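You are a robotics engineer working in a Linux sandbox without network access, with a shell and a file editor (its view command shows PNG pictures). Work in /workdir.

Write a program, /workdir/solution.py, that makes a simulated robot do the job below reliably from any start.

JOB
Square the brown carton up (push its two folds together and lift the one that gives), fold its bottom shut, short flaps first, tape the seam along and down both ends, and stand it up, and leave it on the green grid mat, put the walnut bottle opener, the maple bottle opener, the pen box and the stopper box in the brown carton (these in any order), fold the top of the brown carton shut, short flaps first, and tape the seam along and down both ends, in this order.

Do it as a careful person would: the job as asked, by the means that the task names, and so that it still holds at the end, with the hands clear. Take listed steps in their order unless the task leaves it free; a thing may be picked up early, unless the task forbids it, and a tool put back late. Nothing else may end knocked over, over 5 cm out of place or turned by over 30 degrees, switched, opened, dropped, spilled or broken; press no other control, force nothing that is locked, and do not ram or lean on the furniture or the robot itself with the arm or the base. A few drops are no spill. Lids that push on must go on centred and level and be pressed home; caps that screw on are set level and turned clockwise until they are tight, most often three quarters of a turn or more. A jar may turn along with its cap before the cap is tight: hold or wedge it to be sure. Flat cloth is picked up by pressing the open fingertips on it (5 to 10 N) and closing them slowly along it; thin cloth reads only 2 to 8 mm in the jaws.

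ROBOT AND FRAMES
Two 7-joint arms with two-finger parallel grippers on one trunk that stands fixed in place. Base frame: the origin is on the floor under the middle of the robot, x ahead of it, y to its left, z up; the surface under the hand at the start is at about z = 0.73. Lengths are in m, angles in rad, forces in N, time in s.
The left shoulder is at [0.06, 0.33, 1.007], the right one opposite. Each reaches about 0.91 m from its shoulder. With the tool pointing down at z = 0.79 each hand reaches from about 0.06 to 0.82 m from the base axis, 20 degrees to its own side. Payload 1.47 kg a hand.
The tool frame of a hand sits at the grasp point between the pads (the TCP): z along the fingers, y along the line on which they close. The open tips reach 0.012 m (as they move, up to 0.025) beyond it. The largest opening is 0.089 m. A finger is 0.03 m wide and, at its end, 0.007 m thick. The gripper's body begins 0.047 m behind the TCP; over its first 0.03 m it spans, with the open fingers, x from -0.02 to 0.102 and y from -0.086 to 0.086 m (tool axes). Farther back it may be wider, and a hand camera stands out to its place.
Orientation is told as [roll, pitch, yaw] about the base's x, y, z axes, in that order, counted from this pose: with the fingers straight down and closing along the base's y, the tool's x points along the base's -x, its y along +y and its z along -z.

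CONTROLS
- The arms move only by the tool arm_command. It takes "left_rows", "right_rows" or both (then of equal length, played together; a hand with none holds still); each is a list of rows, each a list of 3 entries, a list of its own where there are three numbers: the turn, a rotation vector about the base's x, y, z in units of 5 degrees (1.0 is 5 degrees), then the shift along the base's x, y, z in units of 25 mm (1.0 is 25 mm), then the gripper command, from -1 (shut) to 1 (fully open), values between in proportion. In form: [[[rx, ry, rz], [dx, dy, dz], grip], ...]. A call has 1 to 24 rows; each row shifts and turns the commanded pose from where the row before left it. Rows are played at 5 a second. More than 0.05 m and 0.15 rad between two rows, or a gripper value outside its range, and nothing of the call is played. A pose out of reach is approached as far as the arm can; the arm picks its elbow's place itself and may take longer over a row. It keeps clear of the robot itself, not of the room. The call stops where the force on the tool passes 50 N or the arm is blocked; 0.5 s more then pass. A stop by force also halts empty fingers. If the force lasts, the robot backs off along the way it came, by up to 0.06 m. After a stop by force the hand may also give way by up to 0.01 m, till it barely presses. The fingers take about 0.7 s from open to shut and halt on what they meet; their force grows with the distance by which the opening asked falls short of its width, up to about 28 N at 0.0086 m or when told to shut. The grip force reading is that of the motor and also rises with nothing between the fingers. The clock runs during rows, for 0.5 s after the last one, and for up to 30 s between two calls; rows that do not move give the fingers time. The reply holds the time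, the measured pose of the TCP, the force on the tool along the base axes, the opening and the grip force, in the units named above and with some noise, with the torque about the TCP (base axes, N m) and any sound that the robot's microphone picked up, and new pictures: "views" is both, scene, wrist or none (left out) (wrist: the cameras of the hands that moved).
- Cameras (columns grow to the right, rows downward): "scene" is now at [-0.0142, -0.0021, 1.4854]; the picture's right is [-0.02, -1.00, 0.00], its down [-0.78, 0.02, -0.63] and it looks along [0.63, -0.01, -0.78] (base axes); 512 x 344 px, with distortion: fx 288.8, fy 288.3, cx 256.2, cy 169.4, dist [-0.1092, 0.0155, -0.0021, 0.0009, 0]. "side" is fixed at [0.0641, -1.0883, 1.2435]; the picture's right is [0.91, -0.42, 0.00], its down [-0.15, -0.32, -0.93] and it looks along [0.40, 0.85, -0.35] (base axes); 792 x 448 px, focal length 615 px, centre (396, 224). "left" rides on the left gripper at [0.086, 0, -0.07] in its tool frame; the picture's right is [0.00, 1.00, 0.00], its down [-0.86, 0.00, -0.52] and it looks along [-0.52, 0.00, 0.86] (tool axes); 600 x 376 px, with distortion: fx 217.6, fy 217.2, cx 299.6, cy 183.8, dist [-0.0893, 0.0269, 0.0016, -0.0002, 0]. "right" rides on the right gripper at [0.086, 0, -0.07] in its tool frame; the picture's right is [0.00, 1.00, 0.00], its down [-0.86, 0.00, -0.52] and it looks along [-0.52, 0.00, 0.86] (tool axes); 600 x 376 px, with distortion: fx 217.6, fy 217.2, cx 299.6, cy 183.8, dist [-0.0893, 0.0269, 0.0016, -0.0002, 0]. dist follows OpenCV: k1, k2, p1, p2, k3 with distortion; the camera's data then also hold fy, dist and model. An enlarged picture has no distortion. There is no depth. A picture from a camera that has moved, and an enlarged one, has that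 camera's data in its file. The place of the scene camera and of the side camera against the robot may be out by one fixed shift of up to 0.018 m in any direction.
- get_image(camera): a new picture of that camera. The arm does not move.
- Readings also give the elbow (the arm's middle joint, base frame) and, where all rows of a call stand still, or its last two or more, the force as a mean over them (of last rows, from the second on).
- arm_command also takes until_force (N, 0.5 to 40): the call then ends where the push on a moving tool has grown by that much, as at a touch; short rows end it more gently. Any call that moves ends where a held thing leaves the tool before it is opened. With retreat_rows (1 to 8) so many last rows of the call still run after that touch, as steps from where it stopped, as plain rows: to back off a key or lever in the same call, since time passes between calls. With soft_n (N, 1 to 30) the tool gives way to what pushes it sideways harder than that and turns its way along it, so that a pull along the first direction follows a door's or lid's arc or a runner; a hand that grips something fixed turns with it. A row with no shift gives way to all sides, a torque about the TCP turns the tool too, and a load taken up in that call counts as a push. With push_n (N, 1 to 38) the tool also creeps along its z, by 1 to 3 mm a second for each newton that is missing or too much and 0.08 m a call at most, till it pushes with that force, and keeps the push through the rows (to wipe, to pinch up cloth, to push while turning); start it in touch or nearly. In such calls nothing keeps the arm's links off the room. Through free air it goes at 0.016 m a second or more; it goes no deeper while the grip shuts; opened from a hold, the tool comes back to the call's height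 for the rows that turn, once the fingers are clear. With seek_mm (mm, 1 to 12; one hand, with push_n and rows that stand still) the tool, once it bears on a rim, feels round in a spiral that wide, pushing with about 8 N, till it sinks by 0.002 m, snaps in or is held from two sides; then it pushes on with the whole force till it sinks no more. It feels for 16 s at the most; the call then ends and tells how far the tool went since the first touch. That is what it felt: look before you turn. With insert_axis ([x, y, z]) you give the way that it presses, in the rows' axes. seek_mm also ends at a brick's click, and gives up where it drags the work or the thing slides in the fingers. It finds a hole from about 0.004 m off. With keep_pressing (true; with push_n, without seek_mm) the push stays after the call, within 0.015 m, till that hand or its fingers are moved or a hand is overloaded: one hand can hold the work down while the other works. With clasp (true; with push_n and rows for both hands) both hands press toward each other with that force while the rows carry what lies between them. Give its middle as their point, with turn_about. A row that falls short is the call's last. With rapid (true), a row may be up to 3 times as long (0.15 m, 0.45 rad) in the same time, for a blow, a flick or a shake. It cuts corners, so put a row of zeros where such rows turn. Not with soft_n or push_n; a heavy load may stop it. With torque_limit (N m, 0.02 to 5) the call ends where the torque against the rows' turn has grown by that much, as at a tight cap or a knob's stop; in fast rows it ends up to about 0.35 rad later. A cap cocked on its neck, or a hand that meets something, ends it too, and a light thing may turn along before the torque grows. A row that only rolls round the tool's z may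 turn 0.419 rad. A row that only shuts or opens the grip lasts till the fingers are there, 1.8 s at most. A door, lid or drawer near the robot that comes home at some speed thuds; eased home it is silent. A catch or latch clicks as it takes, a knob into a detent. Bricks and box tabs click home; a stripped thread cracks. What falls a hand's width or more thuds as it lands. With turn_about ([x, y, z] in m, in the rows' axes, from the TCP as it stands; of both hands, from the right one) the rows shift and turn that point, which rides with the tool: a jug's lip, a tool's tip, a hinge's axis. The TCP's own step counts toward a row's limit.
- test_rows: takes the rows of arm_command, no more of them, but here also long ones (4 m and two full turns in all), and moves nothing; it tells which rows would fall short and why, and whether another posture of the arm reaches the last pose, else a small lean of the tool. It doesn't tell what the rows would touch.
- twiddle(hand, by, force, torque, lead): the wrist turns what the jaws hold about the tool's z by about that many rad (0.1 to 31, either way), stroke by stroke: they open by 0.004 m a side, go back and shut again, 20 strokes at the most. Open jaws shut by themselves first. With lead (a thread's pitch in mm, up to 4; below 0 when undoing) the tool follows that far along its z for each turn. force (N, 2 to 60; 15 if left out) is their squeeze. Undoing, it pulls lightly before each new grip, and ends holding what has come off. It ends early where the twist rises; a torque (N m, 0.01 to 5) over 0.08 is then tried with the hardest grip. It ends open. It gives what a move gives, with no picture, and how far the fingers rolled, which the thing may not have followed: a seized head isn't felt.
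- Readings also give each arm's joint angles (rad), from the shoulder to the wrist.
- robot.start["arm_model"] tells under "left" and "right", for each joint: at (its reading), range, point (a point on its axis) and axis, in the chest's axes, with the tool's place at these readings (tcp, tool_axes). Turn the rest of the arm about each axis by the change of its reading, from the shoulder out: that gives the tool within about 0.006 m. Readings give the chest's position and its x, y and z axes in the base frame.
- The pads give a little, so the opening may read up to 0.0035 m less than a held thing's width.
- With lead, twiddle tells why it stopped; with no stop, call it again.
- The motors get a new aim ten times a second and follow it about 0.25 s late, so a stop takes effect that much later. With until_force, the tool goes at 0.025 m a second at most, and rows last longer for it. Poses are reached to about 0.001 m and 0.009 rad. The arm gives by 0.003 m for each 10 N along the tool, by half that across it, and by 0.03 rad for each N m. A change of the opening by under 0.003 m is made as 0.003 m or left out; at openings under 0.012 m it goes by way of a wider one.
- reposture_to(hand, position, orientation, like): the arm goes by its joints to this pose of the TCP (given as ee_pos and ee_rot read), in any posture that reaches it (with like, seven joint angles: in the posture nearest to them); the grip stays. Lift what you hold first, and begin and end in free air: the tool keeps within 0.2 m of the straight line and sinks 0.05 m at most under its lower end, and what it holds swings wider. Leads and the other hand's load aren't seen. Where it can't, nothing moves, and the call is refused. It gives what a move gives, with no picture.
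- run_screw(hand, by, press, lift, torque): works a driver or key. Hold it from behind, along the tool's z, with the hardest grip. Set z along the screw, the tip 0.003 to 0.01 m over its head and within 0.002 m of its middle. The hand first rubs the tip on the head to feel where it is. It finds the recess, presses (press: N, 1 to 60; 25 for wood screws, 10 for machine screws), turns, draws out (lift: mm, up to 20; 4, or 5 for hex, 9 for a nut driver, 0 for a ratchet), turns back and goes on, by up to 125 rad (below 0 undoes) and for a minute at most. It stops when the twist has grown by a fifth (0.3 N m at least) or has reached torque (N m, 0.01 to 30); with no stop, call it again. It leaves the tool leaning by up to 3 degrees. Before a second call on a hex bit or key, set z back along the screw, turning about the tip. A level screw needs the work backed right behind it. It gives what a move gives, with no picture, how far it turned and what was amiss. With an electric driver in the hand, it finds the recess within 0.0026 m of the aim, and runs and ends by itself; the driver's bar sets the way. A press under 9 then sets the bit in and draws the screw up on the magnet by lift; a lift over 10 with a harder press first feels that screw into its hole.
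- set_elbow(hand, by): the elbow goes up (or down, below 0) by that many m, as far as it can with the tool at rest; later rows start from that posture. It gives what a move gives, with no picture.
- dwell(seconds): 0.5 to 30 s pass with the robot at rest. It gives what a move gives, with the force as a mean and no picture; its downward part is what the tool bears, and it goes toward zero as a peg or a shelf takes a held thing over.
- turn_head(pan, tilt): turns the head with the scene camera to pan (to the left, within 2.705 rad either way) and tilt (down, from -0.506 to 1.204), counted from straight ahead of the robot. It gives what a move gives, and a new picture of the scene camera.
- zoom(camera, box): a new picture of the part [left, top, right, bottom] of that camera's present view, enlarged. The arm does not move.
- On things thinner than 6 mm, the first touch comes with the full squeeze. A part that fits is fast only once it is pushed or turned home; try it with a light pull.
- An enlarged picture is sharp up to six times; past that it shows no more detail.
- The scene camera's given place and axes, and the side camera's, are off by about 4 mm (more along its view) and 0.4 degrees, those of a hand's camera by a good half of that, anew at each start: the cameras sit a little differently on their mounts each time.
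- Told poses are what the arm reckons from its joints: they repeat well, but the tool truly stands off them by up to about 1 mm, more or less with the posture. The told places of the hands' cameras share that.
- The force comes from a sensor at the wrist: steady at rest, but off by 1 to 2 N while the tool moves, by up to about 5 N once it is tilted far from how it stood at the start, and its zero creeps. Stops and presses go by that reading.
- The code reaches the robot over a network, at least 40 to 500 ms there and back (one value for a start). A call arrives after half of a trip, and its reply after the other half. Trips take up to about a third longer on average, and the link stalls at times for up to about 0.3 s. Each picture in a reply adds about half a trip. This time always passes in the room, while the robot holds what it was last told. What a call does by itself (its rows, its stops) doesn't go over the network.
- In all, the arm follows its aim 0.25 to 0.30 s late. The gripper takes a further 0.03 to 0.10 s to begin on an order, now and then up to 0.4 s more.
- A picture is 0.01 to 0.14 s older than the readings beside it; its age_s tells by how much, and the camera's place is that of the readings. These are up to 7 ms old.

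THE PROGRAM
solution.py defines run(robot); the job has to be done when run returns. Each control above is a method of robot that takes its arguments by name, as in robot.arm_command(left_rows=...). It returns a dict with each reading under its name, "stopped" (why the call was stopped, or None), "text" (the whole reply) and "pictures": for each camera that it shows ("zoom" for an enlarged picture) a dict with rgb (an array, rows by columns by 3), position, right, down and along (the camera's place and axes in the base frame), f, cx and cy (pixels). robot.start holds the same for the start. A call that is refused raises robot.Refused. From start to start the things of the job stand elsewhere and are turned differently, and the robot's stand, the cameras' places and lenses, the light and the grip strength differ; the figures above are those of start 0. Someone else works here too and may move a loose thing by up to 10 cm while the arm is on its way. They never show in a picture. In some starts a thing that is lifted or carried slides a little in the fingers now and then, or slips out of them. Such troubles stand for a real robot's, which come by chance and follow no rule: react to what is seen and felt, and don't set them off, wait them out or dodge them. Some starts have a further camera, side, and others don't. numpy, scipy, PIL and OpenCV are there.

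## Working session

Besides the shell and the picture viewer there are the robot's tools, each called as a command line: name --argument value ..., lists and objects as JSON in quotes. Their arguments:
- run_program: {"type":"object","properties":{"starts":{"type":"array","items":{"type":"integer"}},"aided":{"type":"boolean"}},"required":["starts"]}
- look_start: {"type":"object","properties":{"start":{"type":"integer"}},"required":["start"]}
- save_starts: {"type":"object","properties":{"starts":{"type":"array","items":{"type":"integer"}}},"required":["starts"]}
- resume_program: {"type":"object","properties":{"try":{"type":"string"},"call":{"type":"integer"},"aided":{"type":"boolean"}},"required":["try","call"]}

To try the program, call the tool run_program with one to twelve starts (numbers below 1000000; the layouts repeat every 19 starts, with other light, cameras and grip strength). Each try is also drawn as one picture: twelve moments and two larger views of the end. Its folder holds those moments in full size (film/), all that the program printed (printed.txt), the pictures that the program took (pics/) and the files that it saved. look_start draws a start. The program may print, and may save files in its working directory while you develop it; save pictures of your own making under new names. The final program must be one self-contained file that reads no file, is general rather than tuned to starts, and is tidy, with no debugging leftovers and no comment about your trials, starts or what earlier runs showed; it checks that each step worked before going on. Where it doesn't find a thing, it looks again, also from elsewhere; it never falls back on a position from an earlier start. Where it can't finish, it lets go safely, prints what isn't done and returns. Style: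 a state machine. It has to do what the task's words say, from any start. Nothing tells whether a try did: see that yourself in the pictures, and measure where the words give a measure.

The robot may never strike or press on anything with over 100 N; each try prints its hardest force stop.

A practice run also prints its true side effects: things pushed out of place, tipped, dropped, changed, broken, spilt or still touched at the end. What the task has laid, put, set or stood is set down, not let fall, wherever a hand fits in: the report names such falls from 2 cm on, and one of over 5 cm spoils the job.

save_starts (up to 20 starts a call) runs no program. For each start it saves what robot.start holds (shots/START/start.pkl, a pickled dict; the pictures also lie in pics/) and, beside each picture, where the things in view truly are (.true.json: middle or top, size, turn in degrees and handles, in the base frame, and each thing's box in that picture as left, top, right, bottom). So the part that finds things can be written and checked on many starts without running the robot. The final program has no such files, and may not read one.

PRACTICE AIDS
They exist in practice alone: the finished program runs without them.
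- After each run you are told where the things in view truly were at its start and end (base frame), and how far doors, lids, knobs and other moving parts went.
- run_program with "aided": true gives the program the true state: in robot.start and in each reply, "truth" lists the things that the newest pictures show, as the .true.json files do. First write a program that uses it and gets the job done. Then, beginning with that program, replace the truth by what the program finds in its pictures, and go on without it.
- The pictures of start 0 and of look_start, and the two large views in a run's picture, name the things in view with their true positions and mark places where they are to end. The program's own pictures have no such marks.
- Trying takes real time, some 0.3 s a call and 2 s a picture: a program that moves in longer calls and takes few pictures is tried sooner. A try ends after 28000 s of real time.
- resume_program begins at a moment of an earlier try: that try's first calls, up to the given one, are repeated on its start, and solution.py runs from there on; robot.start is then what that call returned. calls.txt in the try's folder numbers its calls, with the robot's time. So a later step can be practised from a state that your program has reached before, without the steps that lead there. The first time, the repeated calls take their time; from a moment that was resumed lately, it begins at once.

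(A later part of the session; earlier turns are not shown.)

```bash
cd /workdir && ls && wc -l src/*.py dev.py
```

```text
__pycache__
dev.py
exp_flip.py
exp_overfold.py
exp_short.py
exp_square.py
lib.py
main.py
pics
runs
shots
solution.py
src
start0
tapelib.py
tmp
tools
  327 src/a_base.py
  100 src/b_things.py
  272 src/c_eyes.py
  523 src/d_job.py
  109 dev.py
 1331 total
```

```bash
cd /workdir && cat src/a_base.py
```

```text
"""Squares, tapes, fills and closes a carton with two arms and a tape gun."""
import re
from collections import namedtuple
from itertools import product

import cv2
import numpy as np
from scipy import ndimage
from scipy.optimize import least_squares
from scipy.spatial.transform import Rotation

DEG = np.pi / 180
EX, EY, EZ = np.eye(3)
HANDS = ('left', 'right')
SIDE = {'left': 1, 'right': -1}
HAND_DOWN = np.diag([-1.0, 1.0, -1.0])
WIDEST = 0.089
FINGER_HALF = 0.015
WRIST, REACH = 0.247, 0.705
TABLE = 0.73

# The carton, between the middles of its boards.
HALF_LONG, HALF_WIDE, HALF_HIGH, FLAP, BOARD = 0.1118, 0.077, 0.048, 0.076, 0.0036
WORK_YAW = 15
MAT = (0.3, 0.45)

# The tape gun in its own frame: x from the handle to the nose, z up as it lies.
GUN_HEIGHT = 0.029
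GUN_GRASP = np.array([-0.055, -0.017, 0.005])
GUN_ROLLER = np.array([0.141, -0.051, 0.0])
ROLLER_RADIUS = 0.012


class Trouble(Exception):
    """A step did not go as planned."""


class Slipped(Trouble):
    """A hand lost what it carried."""


# ---------------------------------------------------------------- geometry

def vec(*numbers):
    return np.array(numbers, float)


def unit(v):
    return v / (np.linalg.norm(v, axis=-1, keepdims=True) + 1e-12)


def sin(degrees):
    return np.sin(degrees * DEG)


def cos(degrees):
    return np.cos(degrees * DEG)


def turn(axis, degrees):
    return Rotation.from_rotvec(np.asarray(axis, float) * degrees * DEG).as_matrix()


def turn_vector(rotation):
    return Rotation.from_matrix(rotation).as_rotvec()


def tool(along, camera):
    """The hand's axes, with its fingers along one direction and its camera toward another."""
    z = unit(along)
    x = unit(camera - z * (camera @ z))
    return np.column_stack([x, np.cross(z, x), z])


def leaning(camera, toward, degrees):
    """A hand that points down, with its wrist leaning toward a level direction."""
    return turn(unit(np.cross(EZ, toward)), degrees) @ tool(-EZ, camera)


def tip_reach(width):
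    """How far the fingertips stand beyond the TCP at an opening."""
    return np.interp(width, [0, 0.03, 0.05, 0.07, WIDEST], [0.025, 0.025, 0.023, 0.019, 0.012])


class Place:
    """A level frame: where a thing is and how it is turned."""

    def __init__(self, x, y, z, yaw, shear=90.0):
        self.point, self.yaw, self.shear = vec(x, y, z), yaw, shear
        self.axes = turn(EZ, yaw)
        self.ex, self.ey, _ = self.axes.T

    def at(self, x, y, z):
        return self.point + self.axes @ vec(x, y, z)

    def local(self, points):
        return (points - self.point) @ self.axes


# ---------------------------------------------------------------- motion

class Chain:
    """The kinematics of one arm, used to pick postures that keep clear of the joints' limits."""

    def __init__(self, model, chest, chest_axes):
        self.zero = np.array(model['at'])
        self.low, self.high = np.array(model['range']).T
        self.points = chest + np.array(model['point']) @ chest_axes
        self.axes = np.array(model['axis']) @ chest_axes
        self.tcp = chest + np.array(model['tcp']) @ chest_axes
        self.tool = (np.array(model['tool_axes']) @ chest_axes).T

    def forward(self, joints):
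        turns = Rotation.from_rotvec(self.axes * (joints - self.zero)[:, None]).as_matrix()
        rotation, shift, points, axes = np.eye(3), np.zeros(3), [], []
        for point, axis, turned in zip(self.points, self.axes, turns):
            points.append(rotation @ point + shift)
            axes.append(rotation @ axis)
            shift, rotation = shift + rotation @ (point - turned @ point), rotation @ turned
        tcp = rotation @ self.tcp + shift
        jacobian = np.vstack([np.cross(axes, tcp - points).T, 0.3 * np.array(axes).T])
        return tcp, rotation @ self.tool, jacobian, points

    def room(self, joints):
        return np.minimum(joints - self.low, self.high - joints).min()

    def solve(self, point, axes, seed, ease=True):
        """The joint angles near the seed that reach a pose, eased off their limits; None if there are none."""
        joints = np.clip(seed, self.low, self.high)
        for count in range(0 if ease else 15, 60):
            tcp, rotation, jacobian, _ = self.forward(joints)
            error = np.r_[point - tcp, 0.3 * turn_vector(axes @ rotation.T)]
            if count >= 15 and np.linalg.norm(error) < 3e-4:
                return joints
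            inverse = jacobian.T @ np.linalg.inv(jacobian @ jacobian.T + 1e-4 * np.eye(6))
            away = (np.exp(5 * (self.low - joints)) - np.exp(5 * (joints - self.high))) * (count < 15)
            step = inverse @ (error - jacobian @ away) + away
            joints = np.clip(joints + step * min(1, 0.3 / (np.abs(step).max() + 1e-9)), self.low, self.high)
        return None


class Aim:
    """A waypoint of a hand; what is left out stays as it is."""

    def __init__(self, point=None, axes=None, width=None, rows=1):
        self.point, self.axes, self.width, self.rows = point, axes, width, rows


class Arms:
    """Keeps the commanded poses of the hands and turns waypoints into rows."""

    def __init__(self, robot):
        self.robot = robot
        self.reading = robot.start
        chest = np.array(robot.start['chest position']), np.array(robot.start['chest axes'])
        self.chain = {hand: Chain(robot.start['arm_model'][hand], *chest) for hand in HANDS}
        self.point, self.axes, self.loaded = {}, {}, set()
        self.opening = {hand: self.width(hand) for hand in HANDS}
        for hand in HANDS:
            self.sync(hand)

    def pose(self, hand):
        turned = Rotation.from_euler('xyz', self.reading[hand + '_ee_rot']).as_matrix()
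        return np.array(self.reading[hand + '_ee_pos']), turned @ HAND_DOWN

    def force(self, hand):
        return np.array(self.reading[hand + '_ft_force'])

    def width(self, hand):
        return self.reading[hand + '_gripper_width']

    def joints(self, hand):
        return np.array(self.reading[hand + '_joint angles'])

    def spare_reach(self, hand, aim):
        """How much farther from the shoulder the wrist could be in a pose."""
        return REACH - np.linalg.norm(aim.point - WRIST * aim.axes[:, 2] - self.chain[hand].points[1])

    def balls(self, camera):
        """Balls (x, y, z, radius) that cover those parts of the arms that a camera may see."""
        balls = []
        for hand in HANDS:
            point, axes = self.pose(hand)
            half, tip = self.width(hand) / 2, tip_reach(self.width(hand))
            parts = [(x, side * (half + y), z, radius) for side in (1, -1) for x in (-0.009, 0.009) for y, z, radius in
                     ((0.003, tip - 0.005, 0.01), (0.004, tip - 0.017, 0.011), (0.008, tip - 0.032, 0.015),
                      (0.018, -0.035, 0.02), (0.02, -0.055, 0.025))]
            if camera != hand:
                parts += [(0, 0, z, 0.06) for z in (-0.095, -0.13, -0.17, -0.21)] + [(0.085, 0, -0.09, 0.04)]
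                joints = self.chain[hand].forward(self.joints(hand))[3]
                balls += [(*centre, 0.075) for first, last in zip(joints, joints[1:]) for centre in np.linspace(first, last, 7)]
            balls += [(*(point + axes @ part[:3]), part[3]) for part in parts]
        return np.array(balls)

    def heard(self, sound):
        return any(line.startswith('heard') and sound in line for line in self.reading['text'].splitlines())

    def sync(self, hand):
        self.point[hand], self.axes[hand] = self.pose(hand)

    def _rows(self, paths, step, swing):
        """Cuts the paths into rows; each row comes with the state that it ends in."""
        state = {hand: (self.point[hand], self.axes[hand], self.opening[hand]) for hand in paths}
        rows = {hand: [] for hand in paths}
        for index in range(max(map(len, paths.values()))):
            legs, count = {}, 1
            for hand, path in paths.items():
                aim = path[index] if index < len(path) else Aim()
                point, axes, width = state[hand]
                shift = np.zeros(3) if aim.point is None else aim.point - point
                twist = np.zeros(3) if aim.axes is None else turn_vector(aim.axes @ axes.T)
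                legs[hand] = shift, twist, width if aim.width is None else aim.width
                length = max(np.linalg.norm(shift) / step, np.linalg.norm(twist) / swing)
                count = max(count, aim.rows, int(np.ceil(length - 1e-6)))
            for hand, (shift, twist, width) in legs.items():
                grip = float(np.clip(2 * width / WIDEST - 1, -1, 1))
                row = [(twist / count / (5 * DEG)).tolist(), (shift / count / 0.025).tolist(), grip]
                for _ in range(count):
                    point, axes, _ = state[hand]
                    state[hand] = point + shift / count, turn(twist, 1 / count / DEG) @ axes, width
                    rows[hand].append((row, state[hand]))
        return rows

    def move(self, step=0.04, swing=0.12, rest=0, touch=None, **paths):
        """Runs each named hand through its waypoints. Tells whether a touch ended the move."""
        paths = {hand: list(path) for hand, path in paths.items()}
        if rest:
            longest = max(map(len, paths.values()))
            for path in paths.values():
                path += [Aim()] * (longest - len(path)) + [Aim(rows=rest)]
        rows = self._rows(paths, step, swing)
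        options = {} if touch is None else {'until_force': touch}
        for first in range(0, max(map(len, rows.values())), 24):
            part = {hand: rows[hand][first:first + 24] for hand in rows}
            try:
                self.reading = self.robot.arm_command(
                    **{hand + '_rows': [row for row, _ in part[hand]] for hand in part}, **options)
            except self.robot.Refused as refusal:
                raise Trouble(f'a move was refused: {refusal}')
            for hand in part:
                self.point[hand], self.axes[hand], self.opening[hand] = part[hand][-1][1]
            why = self.reading['stopped']
            if why:
                for hand in HANDS:
                    self.sync(hand)
                if 'left the tool' in why:
                    if any(f'{hand} hand' in why for hand in self.loaded):
                        raise Slipped(why)
                    reached = first + int(re.search(r'\d+', why).group()) - 1
                    return self.move(step, swing, 0, touch,
                                     **{hand: [Aim(*state) for _, state in rows[hand][reached:]] for hand in rows})
                if touch is None:
                    raise Trouble(why)
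                return True
            for hand in part:
                self._check_arrival(hand)
        return False

    def _check_arrival(self, hand):
        slack = 0.005 + 0.0008 * np.linalg.norm(self.force(hand))
        miss = np.linalg.norm(self.pose(hand)[0] - self.point[hand])
        if miss > slack:
            self.sync(hand)
            if miss > 0.03:
                raise Trouble(f'the {hand} hand fell short by {miss:.3f} m')

    def go(self, hand, *path, **options):
        return self.move(**{hand: path}, **options)

    def shift(self, hand, by, **options):
        return self.go(hand, Aim(self.point[hand] + by), **options)

    def wind(self, hand, aim, **options):
        """Goes straight to a pose in free air, rolling the wrist the way round that keeps it off its limit."""
        point, axes, chain = self.point[hand], self.axes[hand], self.chain[hand]
        normal = np.cross(axes[:, 2], aim.axes[:, 2])
        tilt = np.arctan2(np.linalg.norm(normal), axes[:, 2] @ aim.axes[:, 2]) / DEG
        normal = unit(normal)
        roll = turn_vector((turn(normal, tilt) @ axes).T @ aim.axes)[2] / DEG

        def path(degrees):
            return [Aim(point + (aim.point - point) * k, turn(normal, tilt * k) @ axes @ turn(EZ, degrees * k), aim.width)
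                    for k in np.linspace(0, 1, int(abs(degrees) / 25) + 2)[1:]]

        def room(waypoints):
            joints = self.joints(hand)
            for waypoint in waypoints:
                joints = chain.solve(waypoint.point, waypoint.axes, joints, ease=False)
                if joints is None:
                    return -1.0
            return chain.high[6] - abs(joints[6])

        short, long = path(roll), path(roll - np.copysign(360, roll))
        self.go(hand, *(short if room(short) >= min(0.3, room(long)) else long), **options)

    def swing_to(self, hand, point, axes, like, splits=2):
        """Goes by the joints to a pose in free air, in the posture nearest to the given one."""
        angles = Rotation.from_matrix(axes @ HAND_DOWN).as_euler('xyz')
        solved = self.chain[hand].solve(point, axes, np.array(like))
        like = like if solved is None else solved
        try:
            self.reading = self.robot.reposture_to(
                hand=hand, position=point.tolist(), orientation=angles.tolist(), like=[float(q) for q in like])
        except self.robot.Refused as refusal:
            if not splits:
                raise Trouble(f'a change of posture was refused: {refusal}')
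            between = (self.joints(hand) + like) / 2
            halfway = (self.point[hand] + point) / 2 + 0.04 * EZ
            self.swing_to(hand, halfway, self.chain[hand].forward(between)[1], between, splits - 1)
            return self.swing_to(hand, point, axes, like, splits - 1)
        self.sync(hand)
        if self.reading['stopped']:
            raise Trouble(f"a change of posture was stopped: {self.reading['stopped']}")

    def press(self, hand, way, newtons, free, stiffness, most):
        """Creeps along a direction till the push over the free reading is as asked. Returns the way gone."""
        gone = 0.0
        for _ in range(14):
            lack = newtons + (self.force(hand) - free) @ way
            if -0.4 * newtons < lack < 0.2 * newtons:
                return gone
            step = np.clip(lack / stiffness, -0.004, 0.004)
            gone += step
            if gone > most:
                break
            self.shift(hand, step * way, rest=2)
        raise Trouble(f'the {hand} hand found nothing to press on')
```

```bash
cd /workdir && cat src/b_things.py src/c_eyes.py
```

```text
# ---------------------------------------------------------------- the things

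FLAT, FOLD = (0.246, 0.372), {'left': 0.11, 'right': -0.26}
OPEN, SHUT = (0, 0, 0, 0), (90, 90, 90, 90)
GUN = 'tape gun'
GUN_HOLD = tool(-EZ, -EX)

# A good's size; its berth in the carton; where along it and at what pitch it is held; the hand's roll in the berth.
Good = namedtuple('Good', 'size berth offset pitch roll')
GOODS = {
    'maple bottle opener': Good((0.128, 0.048, 0.022), (-0.016, -0.039), -0.011, 25, 10),
    'stopper box': Good((0.095, 0.044, 0.038), (0.034, 0.052), 0.014, 0, -18),
    'walnut bottle opener': Good((0.128, 0.048, 0.022), (-0.016, -0.039), -0.011, 25, 10),
    'pen box': Good((0.15, 0.04, 0.026), (-0.016, -0.028), 0.0, 25, 10),
}
OPENER_SIDE = [(-0.064, 0.009), (-0.055, 0.0165), (0.025, 0.024), (0.048, 0.024), (0.059, 0.019), (0.064, 0.01)]

# A colour is a stroke of some radius in the plane of log(red / green) and log(green / blue); the table is at zero.
COLOURS = {
    'table': ((0.0, 0.0), (0.0, 0.0), 0.17),
    'mat': ((-0.42, 0.14), (-0.8, 0.2), 0.25),
    'carton': ((0.19, 0.29), (0.45, 0.9), 0.18),
    'tape': ((0.4, 0.8), (0.55, 1.3), 0.25),
    GUN: ((0.42, 0.85), (1.0, 0.14), 0.42),
    'maple bottle opener': ((0.03, 0.2), (0.1, 0.26), 0.11),
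    'walnut bottle opener': ((0.2, 0.11), (0.3, 0.18), 0.12),
    'pen box': ((-0.28, -0.42), (-0.55, -0.65), 0.27),
    'stopper box': ((0.62, 0.08), (0.9, 0.1), 0.3),
}


# A shape is a list of convex bodies, each given by its corners.

def rectangle(long, wide, x=0.0, y=0.0):
    return [(x + i * long / 2, y + j * wide / 2) for i, j in ((1, 1), (-1, 1), (-1, -1), (1, -1))]


def prism(place, outline, low, high):
    flat = np.array(outline) @ place.axes.T[:2] + place.point * (1, 1, 0)
    return np.vstack([flat + low * EZ, flat + high * EZ])


def mat_shape(place):
    return [prism(place, rectangle(*MAT), TABLE, TABLE + 0.0005)]


def good_shape(name, place):
    long, wide, high = GOODS[name].size
    outline = [(x, side * y) for x, y in OPENER_SIDE for side in (1, -1)] if 'opener' in name else rectangle(long, wide)
    return [prism(place, outline, TABLE, TABLE + high)]


def gun_shape(place):
    roll = [(0.036 + 0.054 * cos(angle), 0.009 + 0.054 * sin(angle)) for angle in range(0, 360, 15)]
    middle = TABLE + GUN_HEIGHT
    return [prism(place, roll, middle - 0.024, middle + 0.024),
            prism(place, rectangle(0.131, 0.021, -0.0875, -0.017), middle - 0.013, middle + 0.013)]


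def carton_shape(middle, axes, shear, flaps):
    """The carton's walls and its eight flaps. The near, left, far and right upper ones are folded in by some angles."""
    inner = np.array(rectangle(-0.15, -0.22))[[0, 3, 2, 1]] @ [[sin(shear), -cos(shear), 0], EY]
    walls, bodies = [], []
    for first, last, high, angle in zip(inner, np.roll(inner, -1, axis=0), (0.048, 0.044) * 2, flaps):
        along = unit(last - first)
        inward = vec(along[1], -along[0], 0)
        board = np.array([first, last, last - BOARD * inward, first - BOARD * inward])
        walls += [board + high * EZ, board - high * EZ]
        board = board + 0.003 * np.outer([1, -1, -1, 1], along)
        for hinge, way in ((high, cos(angle) * EZ + sin(angle) * inward), (-high, -EZ)):
            bodies.append(np.vstack([board, board + FLAP * way]) + hinge * EZ)
    return [middle + body @ axes.T for body in (np.vstack(walls), *bodies)]


def lying_shape(place):
    """The carton on one of its long walls; its place is under the middle of that wall."""
    middle = place.at(0, -0.075 * cos(place.shear), BOARD + 0.075 * sin(place.shear))
    return carton_shape(middle, np.column_stack([EZ, place.ey, -place.ex]), place.shear, OPEN)


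def standing_shape(place, flaps):
    """The carton on its lower flaps, or on its bottom if it stands too low for that."""
    shape = carton_shape(place.point, place.axes, place.shear, flaps)
    return shape if place.point[2] > TABLE + 2 * HALF_HIGH else shape[:1] + shape[1::2]


def clearance(place, size, points):
    """The least level distance of some points from a rectangle."""
    over = np.abs(place.local(points)[:, :2]) - np.array(size) / 2
    return (np.linalg.norm(np.maximum(over, 0), axis=1) + np.minimum(over.max(axis=1), 0)).min()


def footprint(shape):
    """Points close together all round the foot of a shape."""
    feet = [np.float32(body[:, :2]) for body in shape]
    hulls = [np.pad(cv2.convexHull(foot)[:, 0], ((0, 0), (0, 1))) for foot in feet]
    return np.vstack([np.linspace(first, last, 2 + int(np.linalg.norm(last - first) / 0.01))
                      for hull in hulls for first, last in zip(hull, np.roll(hull, 1, axis=0))])


# ---------------------------------------------------------------- seeing

Sighting = namedtuple('Sighting', 'place more score')


class View:
    """A picture with its camera. A fault is the camera's shift and turn off its told pose, in its own axes."""

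    def __init__(self, camera, picture, balls, white=None):
        self.camera, self.picture = camera, picture
        self.told = np.array(picture['position']), np.array([picture[key] for key in ('right', 'down', 'along')]).T
        self.lens = np.array([[picture['f'], 0, picture['cx']], [0, picture.get('fy', picture['f']), picture['cy']], [0, 0, 1]])
        self.dist = np.zeros(5) if picture.get('dist') is None else np.array(picture['dist'], float)
        self.correct(np.zeros(6))
        light = np.log(cv2.GaussianBlur(picture['rgb'].astype(np.float32), (0, 0), 0.7) + 6)
        self.tint = light[..., :2] - light[..., 1:]
        self.free = self._free_of(balls)
        self.white = self._table_tint(light[..., 1]) if white is None else white
        self.maps = {}

    def correct(self, fault):
        eye, axes = self.told
        self.eye, self.axes = eye + axes @ fault[:3], axes @ Rotation.from_rotvec(fault[3:]).as_matrix()

    def _free_of(self, balls):
        """One where no part of the arms is in the picture."""
        height, width = self.tint.shape[:2]
        grid = np.stack(np.meshgrid(np.arange(2.0, width, 4), np.arange(2.0, height, 4)), -1)
        flat = cv2.undistortPoints(grid.reshape(-1, 1, 2), self.lens, self.dist).reshape(grid.shape)
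        rays = unit(np.dstack([flat, np.ones(grid.shape[:2])])) @ self.axes.T
        centres = balls[:, :3] - self.eye
        near = np.sqrt(np.maximum((centres ** 2).sum(1) - balls[:, 3] ** 2, 0))
        free = ~((rays @ centres.T > near) & (near > 0)).any(axis=2)
        return cv2.resize(free.astype(np.float32), (width, height), interpolation=cv2.INTER_NEAREST)

    def _table_tint(self, light):
        points = vec(*product(np.arange(0.4, 0.75, 0.008), np.arange(-0.6, 0.35, 0.008), [TABLE]))
        red, blue, light, free = (self.read(image, points) for image in (*cv2.split(self.tint), light, self.free))
        plain = (free > 0.99) & (np.abs(red) < 0.17) & (np.abs(blue) < 0.22)
        if plain.sum() < 50:
            raise Trouble('the table is not in sight')
        plain &= light >= np.percentile(light[plain], 30)
        return vec(np.median(red[plain]), np.median(blue[plain]))

    def pixels(self, points):
        x, y, z = np.moveaxis((points - self.eye) @ self.axes, -1, 0)
        x, y = np.clip([x, y] / np.maximum(z, 1e-3), -3, 3)
        k1, k2, p1, p2, k3 = self.dist
        r2 = x * x + y * y
        gain = 1 + r2 * (k1 + r2 * (k2 + r2 * k3))
        bent = [x * gain + 2 * p1 * x * y + p2 * (r2 + 2 * x * x), y * gain + p1 * (r2 + 2 * y * y) + 2 * p2 * x * y]
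        return np.stack(bent, -1) * self.lens.diagonal()[:2] + self.lens[:2, 2]

    def read(self, image, points):
        columns, rows = np.moveaxis(self.pixels(points) - 0.5, -1, 0)
        return ndimage.map_coordinates(image, [rows, columns], order=1)

    def likeness(self, colour):
        """A map that is 1 where the picture has the colour, -1 where it has not, and 0 where it does not tell."""
        if colour not in self.maps:
            first, last, radius = map(np.array, COLOURS[colour])
            stroke, off = last - first, self.tint - self.white - first
            off = off - np.clip(off @ stroke / (stroke @ stroke + 1e-9), 0, 1)[..., None] * stroke
            like = np.clip(2.5 * (1 - np.linalg.norm(off, axis=2) / radius), -1, 1) * self.free
            self.maps[colour] = (like - self.likeness('table')) / 2 if colour == 'mat' else like
        return self.maps[colour]

    def rim(self, shape, spacing):
        """Points of a shape's outline as seen from here, as weights of its corners, with their outward normals."""
        corners = np.vstack(shape)
        pick, rays = np.eye(len(corners)), corners - self.eye
        weights, normals, cones = [], [], []
        for body in np.split(np.arange(len(corners)), np.cumsum([len(body) for body in shape])[:-1]):
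            flat = rays[body] @ tool(rays[body].mean(0), vec(0.6, 0.8, 0))
            hull = body[cv2.convexHull(np.float32(flat[:, :2] / flat[:, 2:]), returnPoints=False).ravel()]
            cones.append(unit(np.cross(rays[np.roll(hull, -1)], rays[hull])))
            for first, last, normal in zip(hull, np.roll(hull, -1), cones[-1]):
                count = int(np.linalg.norm(corners[last] - corners[first]) / spacing + 0.7)
                for share in (np.arange(count) + 0.5) / max(count, 1):
                    weights.append((1 - share) * pick[first] + share * pick[last])
                    normals.append(normal)
        weights, normals = np.array(weights), np.array(normals)
        beyond = weights @ rays + 0.0007 * normals
        bare = np.all([(beyond @ cone.T).max(axis=1) > 0 for cone in cones], axis=0)
        return weights[bare], normals[bare]

    def edges(self, shape, colour, reach):
        """The planes through the camera in which a colour ends near a shape's outline, and how many were looked for."""
        weights, normals = self.rim(shape, 0.005)
        points = weights @ np.vstack(shape)
        offsets = np.arange(-reach - 0.003, reach + 0.00301, 0.0005)
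        across = points[:, None] + offsets[:, None] * normals[:, None]
        sums = np.cumsum(self.read(self.likeness(colour), across), axis=1)
        steps = (2 * sums[:, 6:-6] - sums[:, :-12] - sums[:, 12:]) / 6
        offsets = offsets[6:-6] + 0.00025
        best = np.argmax(steps - 0.3 * np.abs(offsets) / reach, axis=1)
        in_sight = self.read(self.free, across).min(axis=1) > 0.5
        found = in_sight & (steps[np.arange(len(best)), best] > (1.25 if colour == 'mat' else 0.9))
        rays = unit(self._halfway(points + offsets[best, None] * normals, normals) - self.eye)
        planes = unit(normals - rays * (normals * rays).sum(1, keepdims=True)) @ self.axes
        return weights[found], planes[found], in_sight.sum()

    def _halfway(self, points, normals):
        """Moves points that are near an edge to where the colours of its two sides are mixed evenly."""
        half = 3 * np.linalg.norm(points - self.eye, axis=1, keepdims=True) / self.lens[0, 0] * normals
        across = points[:, None] + np.linspace(-1, 1, 13)[:, None] * half[:, None]
        rgb = np.dstack([self.read(plane, across) for plane in cv2.split(self.picture['rgb'].astype(np.float32))])
        rgb -= rgb[:, -2:].mean(1, keepdims=True)
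        inner = rgb[:, :2].mean(1, keepdims=True)
        share = np.clip((rgb * inner).sum(2) / ((inner ** 2).sum(2) + 1), 0, 1).mean(1, keepdims=True)
        return points + (2 * share - 1) * 13 / 12 * half

    def misses(self, shape, edges):
        weights, planes, _ = edges
        return ((weights @ np.vstack(shape) - self.eye) @ self.axes * planes).sum(1)

    def search(self, model, colour, guesses, span):
        """The best of some guesses at a model's numbers, each tried all over a span of x and y, the first two."""
        like, best = self.likeness(colour), (-np.inf, None)
        shifts = vec(*product(np.arange(-span[0], span[0], 0.005), np.arange(-span[1], span[1], 0.005), [0]))
        if len(guesses) > 1:
            shifts = shifts[self.read(like, model(guesses[0])[0].mean(0) + shifts) > -0.5]
        for guess in guesses if len(shifts) else ():
            shape = model(guess)
            weights, normals = self.rim(shape, np.ptp(np.vstack(shape), axis=0).max() / 12)
            points = weights @ np.vstack(shape) + shifts[:, None]
            scores = (self.read(like, points - 0.005 * normals) - self.read(like, points + 0.006 * normals)).mean(1)
            if scores.max() > best[0]:
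                best = scores.max(), guess + np.pad(shifts[scores.argmax(), :2], (0, len(guess) - 2))
        return best[1]

    def fit(self, model, colour, start, spread):
        """Refines a model's numbers. Also tells what share of its outline in sight agrees, and what share is in sight."""
        numbers = start
        for reach in (0.012, 0.008, 0.004):
            edges = self.edges(model(numbers), colour, reach)
            numbers = settle(lambda trial: self.misses(model(trial), edges) / (reach / 4), numbers, start, spread)
        agreed = (np.abs(self.misses(model(numbers), edges)) < 0.002).sum()
        return numbers, agreed / max(edges[2], 1), edges[2] / len(self.rim(model(numbers), 0.005)[0])


def settle(misses, numbers, start, spread):
    """The numbers that make the misses least, outliers aside, and stay within about a spread of the start."""
    def terms(scaled):
        miss = misses(start + scaled * spread)
        return np.r_[np.sign(miss) * np.sqrt(np.log1p(miss ** 2)), scaled]

    return start + least_squares(terms, (numbers - start) / spread, method='lm', max_nfev=30 * len(start)).x * spread


class Eyes:
    """Finds the things by laying their shapes over the pictures."""

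    def __init__(self, robot, arms):
        self.robot, self.arms = robot, arms
        self.faults = {camera: np.zeros(6) for camera in ('scene', *HANDS)}
        self.white = {}
        self.scene = None

    def view(self, camera, picture):
        view = View(camera, picture, self.arms.balls(camera), self.white.get(camera))
        self.white[camera] = view.white
        view.correct(self.faults[camera])
        return view

    def glance(self, hand):
        return self.view(hand, self.robot.get_image(camera=hand)['pictures'][hand])

    def face_table(self):
        self.scene = self.view('scene', self.robot.turn_head(pan=-0.12, tilt=0.88)['pictures']['scene'])

    def zoom(self, corners, margin):
        """An enlarged picture of the scene round some corners."""
        around = np.vstack([corners + vec(x, y, 0) for x, y in rectangle(2 * margin, 2 * margin)])
        pixels = np.clip(self.scene.pixels(around), 0, self.scene.free.shape[::-1])
        box = [*np.floor(pixels.min(0)), *np.ceil(pixels.max(0))]
        return self.view('scene', self.robot.zoom(camera='scene', box=[int(side) for side in box])['pictures']['zoom'])

    def calibrate(self, views):
        """Finds the mat, and the faults of the cameras with which all views agree on its outline."""
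        def model(numbers):
            return mat_shape(Place(*numbers[:2], TABLE, numbers[2]))

        def posed(numbers):
            self.faults = dict(zip(self.faults, numbers[3:].reshape(3, 6)))
            for view in views:
                view.correct(self.faults[view.camera])
            return model(numbers)

        def misses(numbers):
            shape = posed(numbers)
            return np.concatenate([view.misses(shape, marks) for view, marks in zip(views, edges)])

        def guess(view, near, span):
            return view.search(model, 'mat', [near], (span, span))

        rough = guess(self.scene, vec(0.56, -0.16, 0), 0.2)
        views = views + [self.zoom(model(rough)[0], 0.03)]
        own = [view.fit(model, 'mat', guess(view, rough, 0.04), vec(0.01, 0.01, 1))[0] for view in views]
        edges = [view.edges(model(numbers), 'mat', 0.006) for view, numbers in zip(views, own)]
        numbers = start = np.r_[np.median(own[:-1], axis=0), np.zeros(18)]
        spread = np.r_[0.02, 0.02, 2, [0.012] * 3, [0.004] * 3, ([0.002] * 3 + [0.003] * 3) * 2]
        for scale in (0.01, 0.002, 0.001):
            numbers = settle(lambda trial: misses(trial) / scale, numbers, start, spread)
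            edges = [view.edges(posed(numbers), 'mat', 0.004) for view in views]
        if (np.abs(misses(numbers)) < 0.002).sum() < 150:
            raise Trouble('the mat was not found')
        self.scene.correct(self.faults['scene'])
        return Place(*numbers[:2], TABLE, numbers[2])

    def locate(self, view, shape_at, colour, guesses, span, spread):
        """The place of a shape in a view, or None. Its numbers are x, y, yaw and whatever else the shape takes."""
        def model(numbers):
            return shape_at(Place(numbers[0], numbers[1], TABLE, numbers[2]), *numbers[3:])

        numbers = view.search(model, colour, guesses, span)
        if numbers is None:
            return None
        numbers, agreed, in_sight = view.fit(model, colour, numbers, vec(0.02, 0.02, *spread))
        return Sighting(Place(*numbers[:2], TABLE, numbers[2]), numbers[3:], agreed * min(1, in_sight / 0.5))

    def seek(self, name, views, guess, span, turns, shape_at, colour, more=(), spread=()):
        """Looks in one view after the other till a thing is found."""
        guesses = [vec(*guess.point[:2], guess.yaw + by, *more) for by in turns]
        for view in views:
            sighting = self.locate(view(), shape_at, colour, guesses, span, (8, *spread))
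            if sighting is not None and sighting.score > 0.55:
                return sighting
        raise Trouble(f'the {name} was not found')

    def views(self, shape, margin, hand):
        corners = np.vstack(shape)
        scene = [lambda: self.zoom(corners, margin), lambda: self.zoom(corners, margin + 0.1)]
        return scene if hand is None else [lambda: self.glance(hand)] * 2

    def good(self, name, guess, span=(0.12, 0.12), hand=None):
        turns = range(0, 360, 9) if 'opener' in name else range(-90, 90, 6)
        views = self.views(good_shape(name, guess), max(span) - 0.03, hand)
        return self.seek(name, views, guess, span, turns, lambda place: good_shape(name, place), name).place

    def gun(self, guess, span=(0.12, 0.12), hand=None):
        views = self.views(gun_shape(guess), max(span) - 0.06, hand)
        place = self.seek(GUN, views, guess, span, range(-60, 61, 5), gun_shape, GUN).place
        return Place(*place.point[:2], TABLE + GUN_HEIGHT, place.yaw)

    def flat_carton(self, guess, hand=None):
        def shape_at(place):
            return lying_shape(Place(*place.point, place.yaw, 2))

        views = self.views(shape_at(guess), 0.08, hand)
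        return self.seek('flat carton', views, guess, (0.16, 0.16), range(-45, 46, 3), shape_at, 'carton').place

    def lying_carton(self, guess):
        def shape_at(place, shear):
            return lying_shape(Place(*place.point, place.yaw, shear))

        views = self.views(lying_shape(guess), 0.04, None)
        place, more, _ = self.seek('opened carton', views, guess, (0.12, 0.12), range(-24, 25, 4), shape_at, 'carton',
                                   [guess.shear], [15])
        return Place(*place.point, place.yaw, more[0])

    def standing_carton(self, guess, flaps=OPEN):
        def shape_at(place, shear, *angles):
            return standing_shape(Place(*place.point[:2], guess.point[2], place.yaw, shear), angles)

        views = self.views(standing_shape(guess, flaps), 0.03, None)
        place, more, _ = self.seek('standing carton', views, guess, (0.12, 0.12), range(-24, 25, 4), shape_at, 'carton',
                                   [guess.shear, *flaps], [1 + abs(90 - guess.shear) / 3, 6, 6, 6, 6])
        self.flaps = more[1:]
        return Place(*place.point[:2], guess.point[2], place.yaw, more[0])
```

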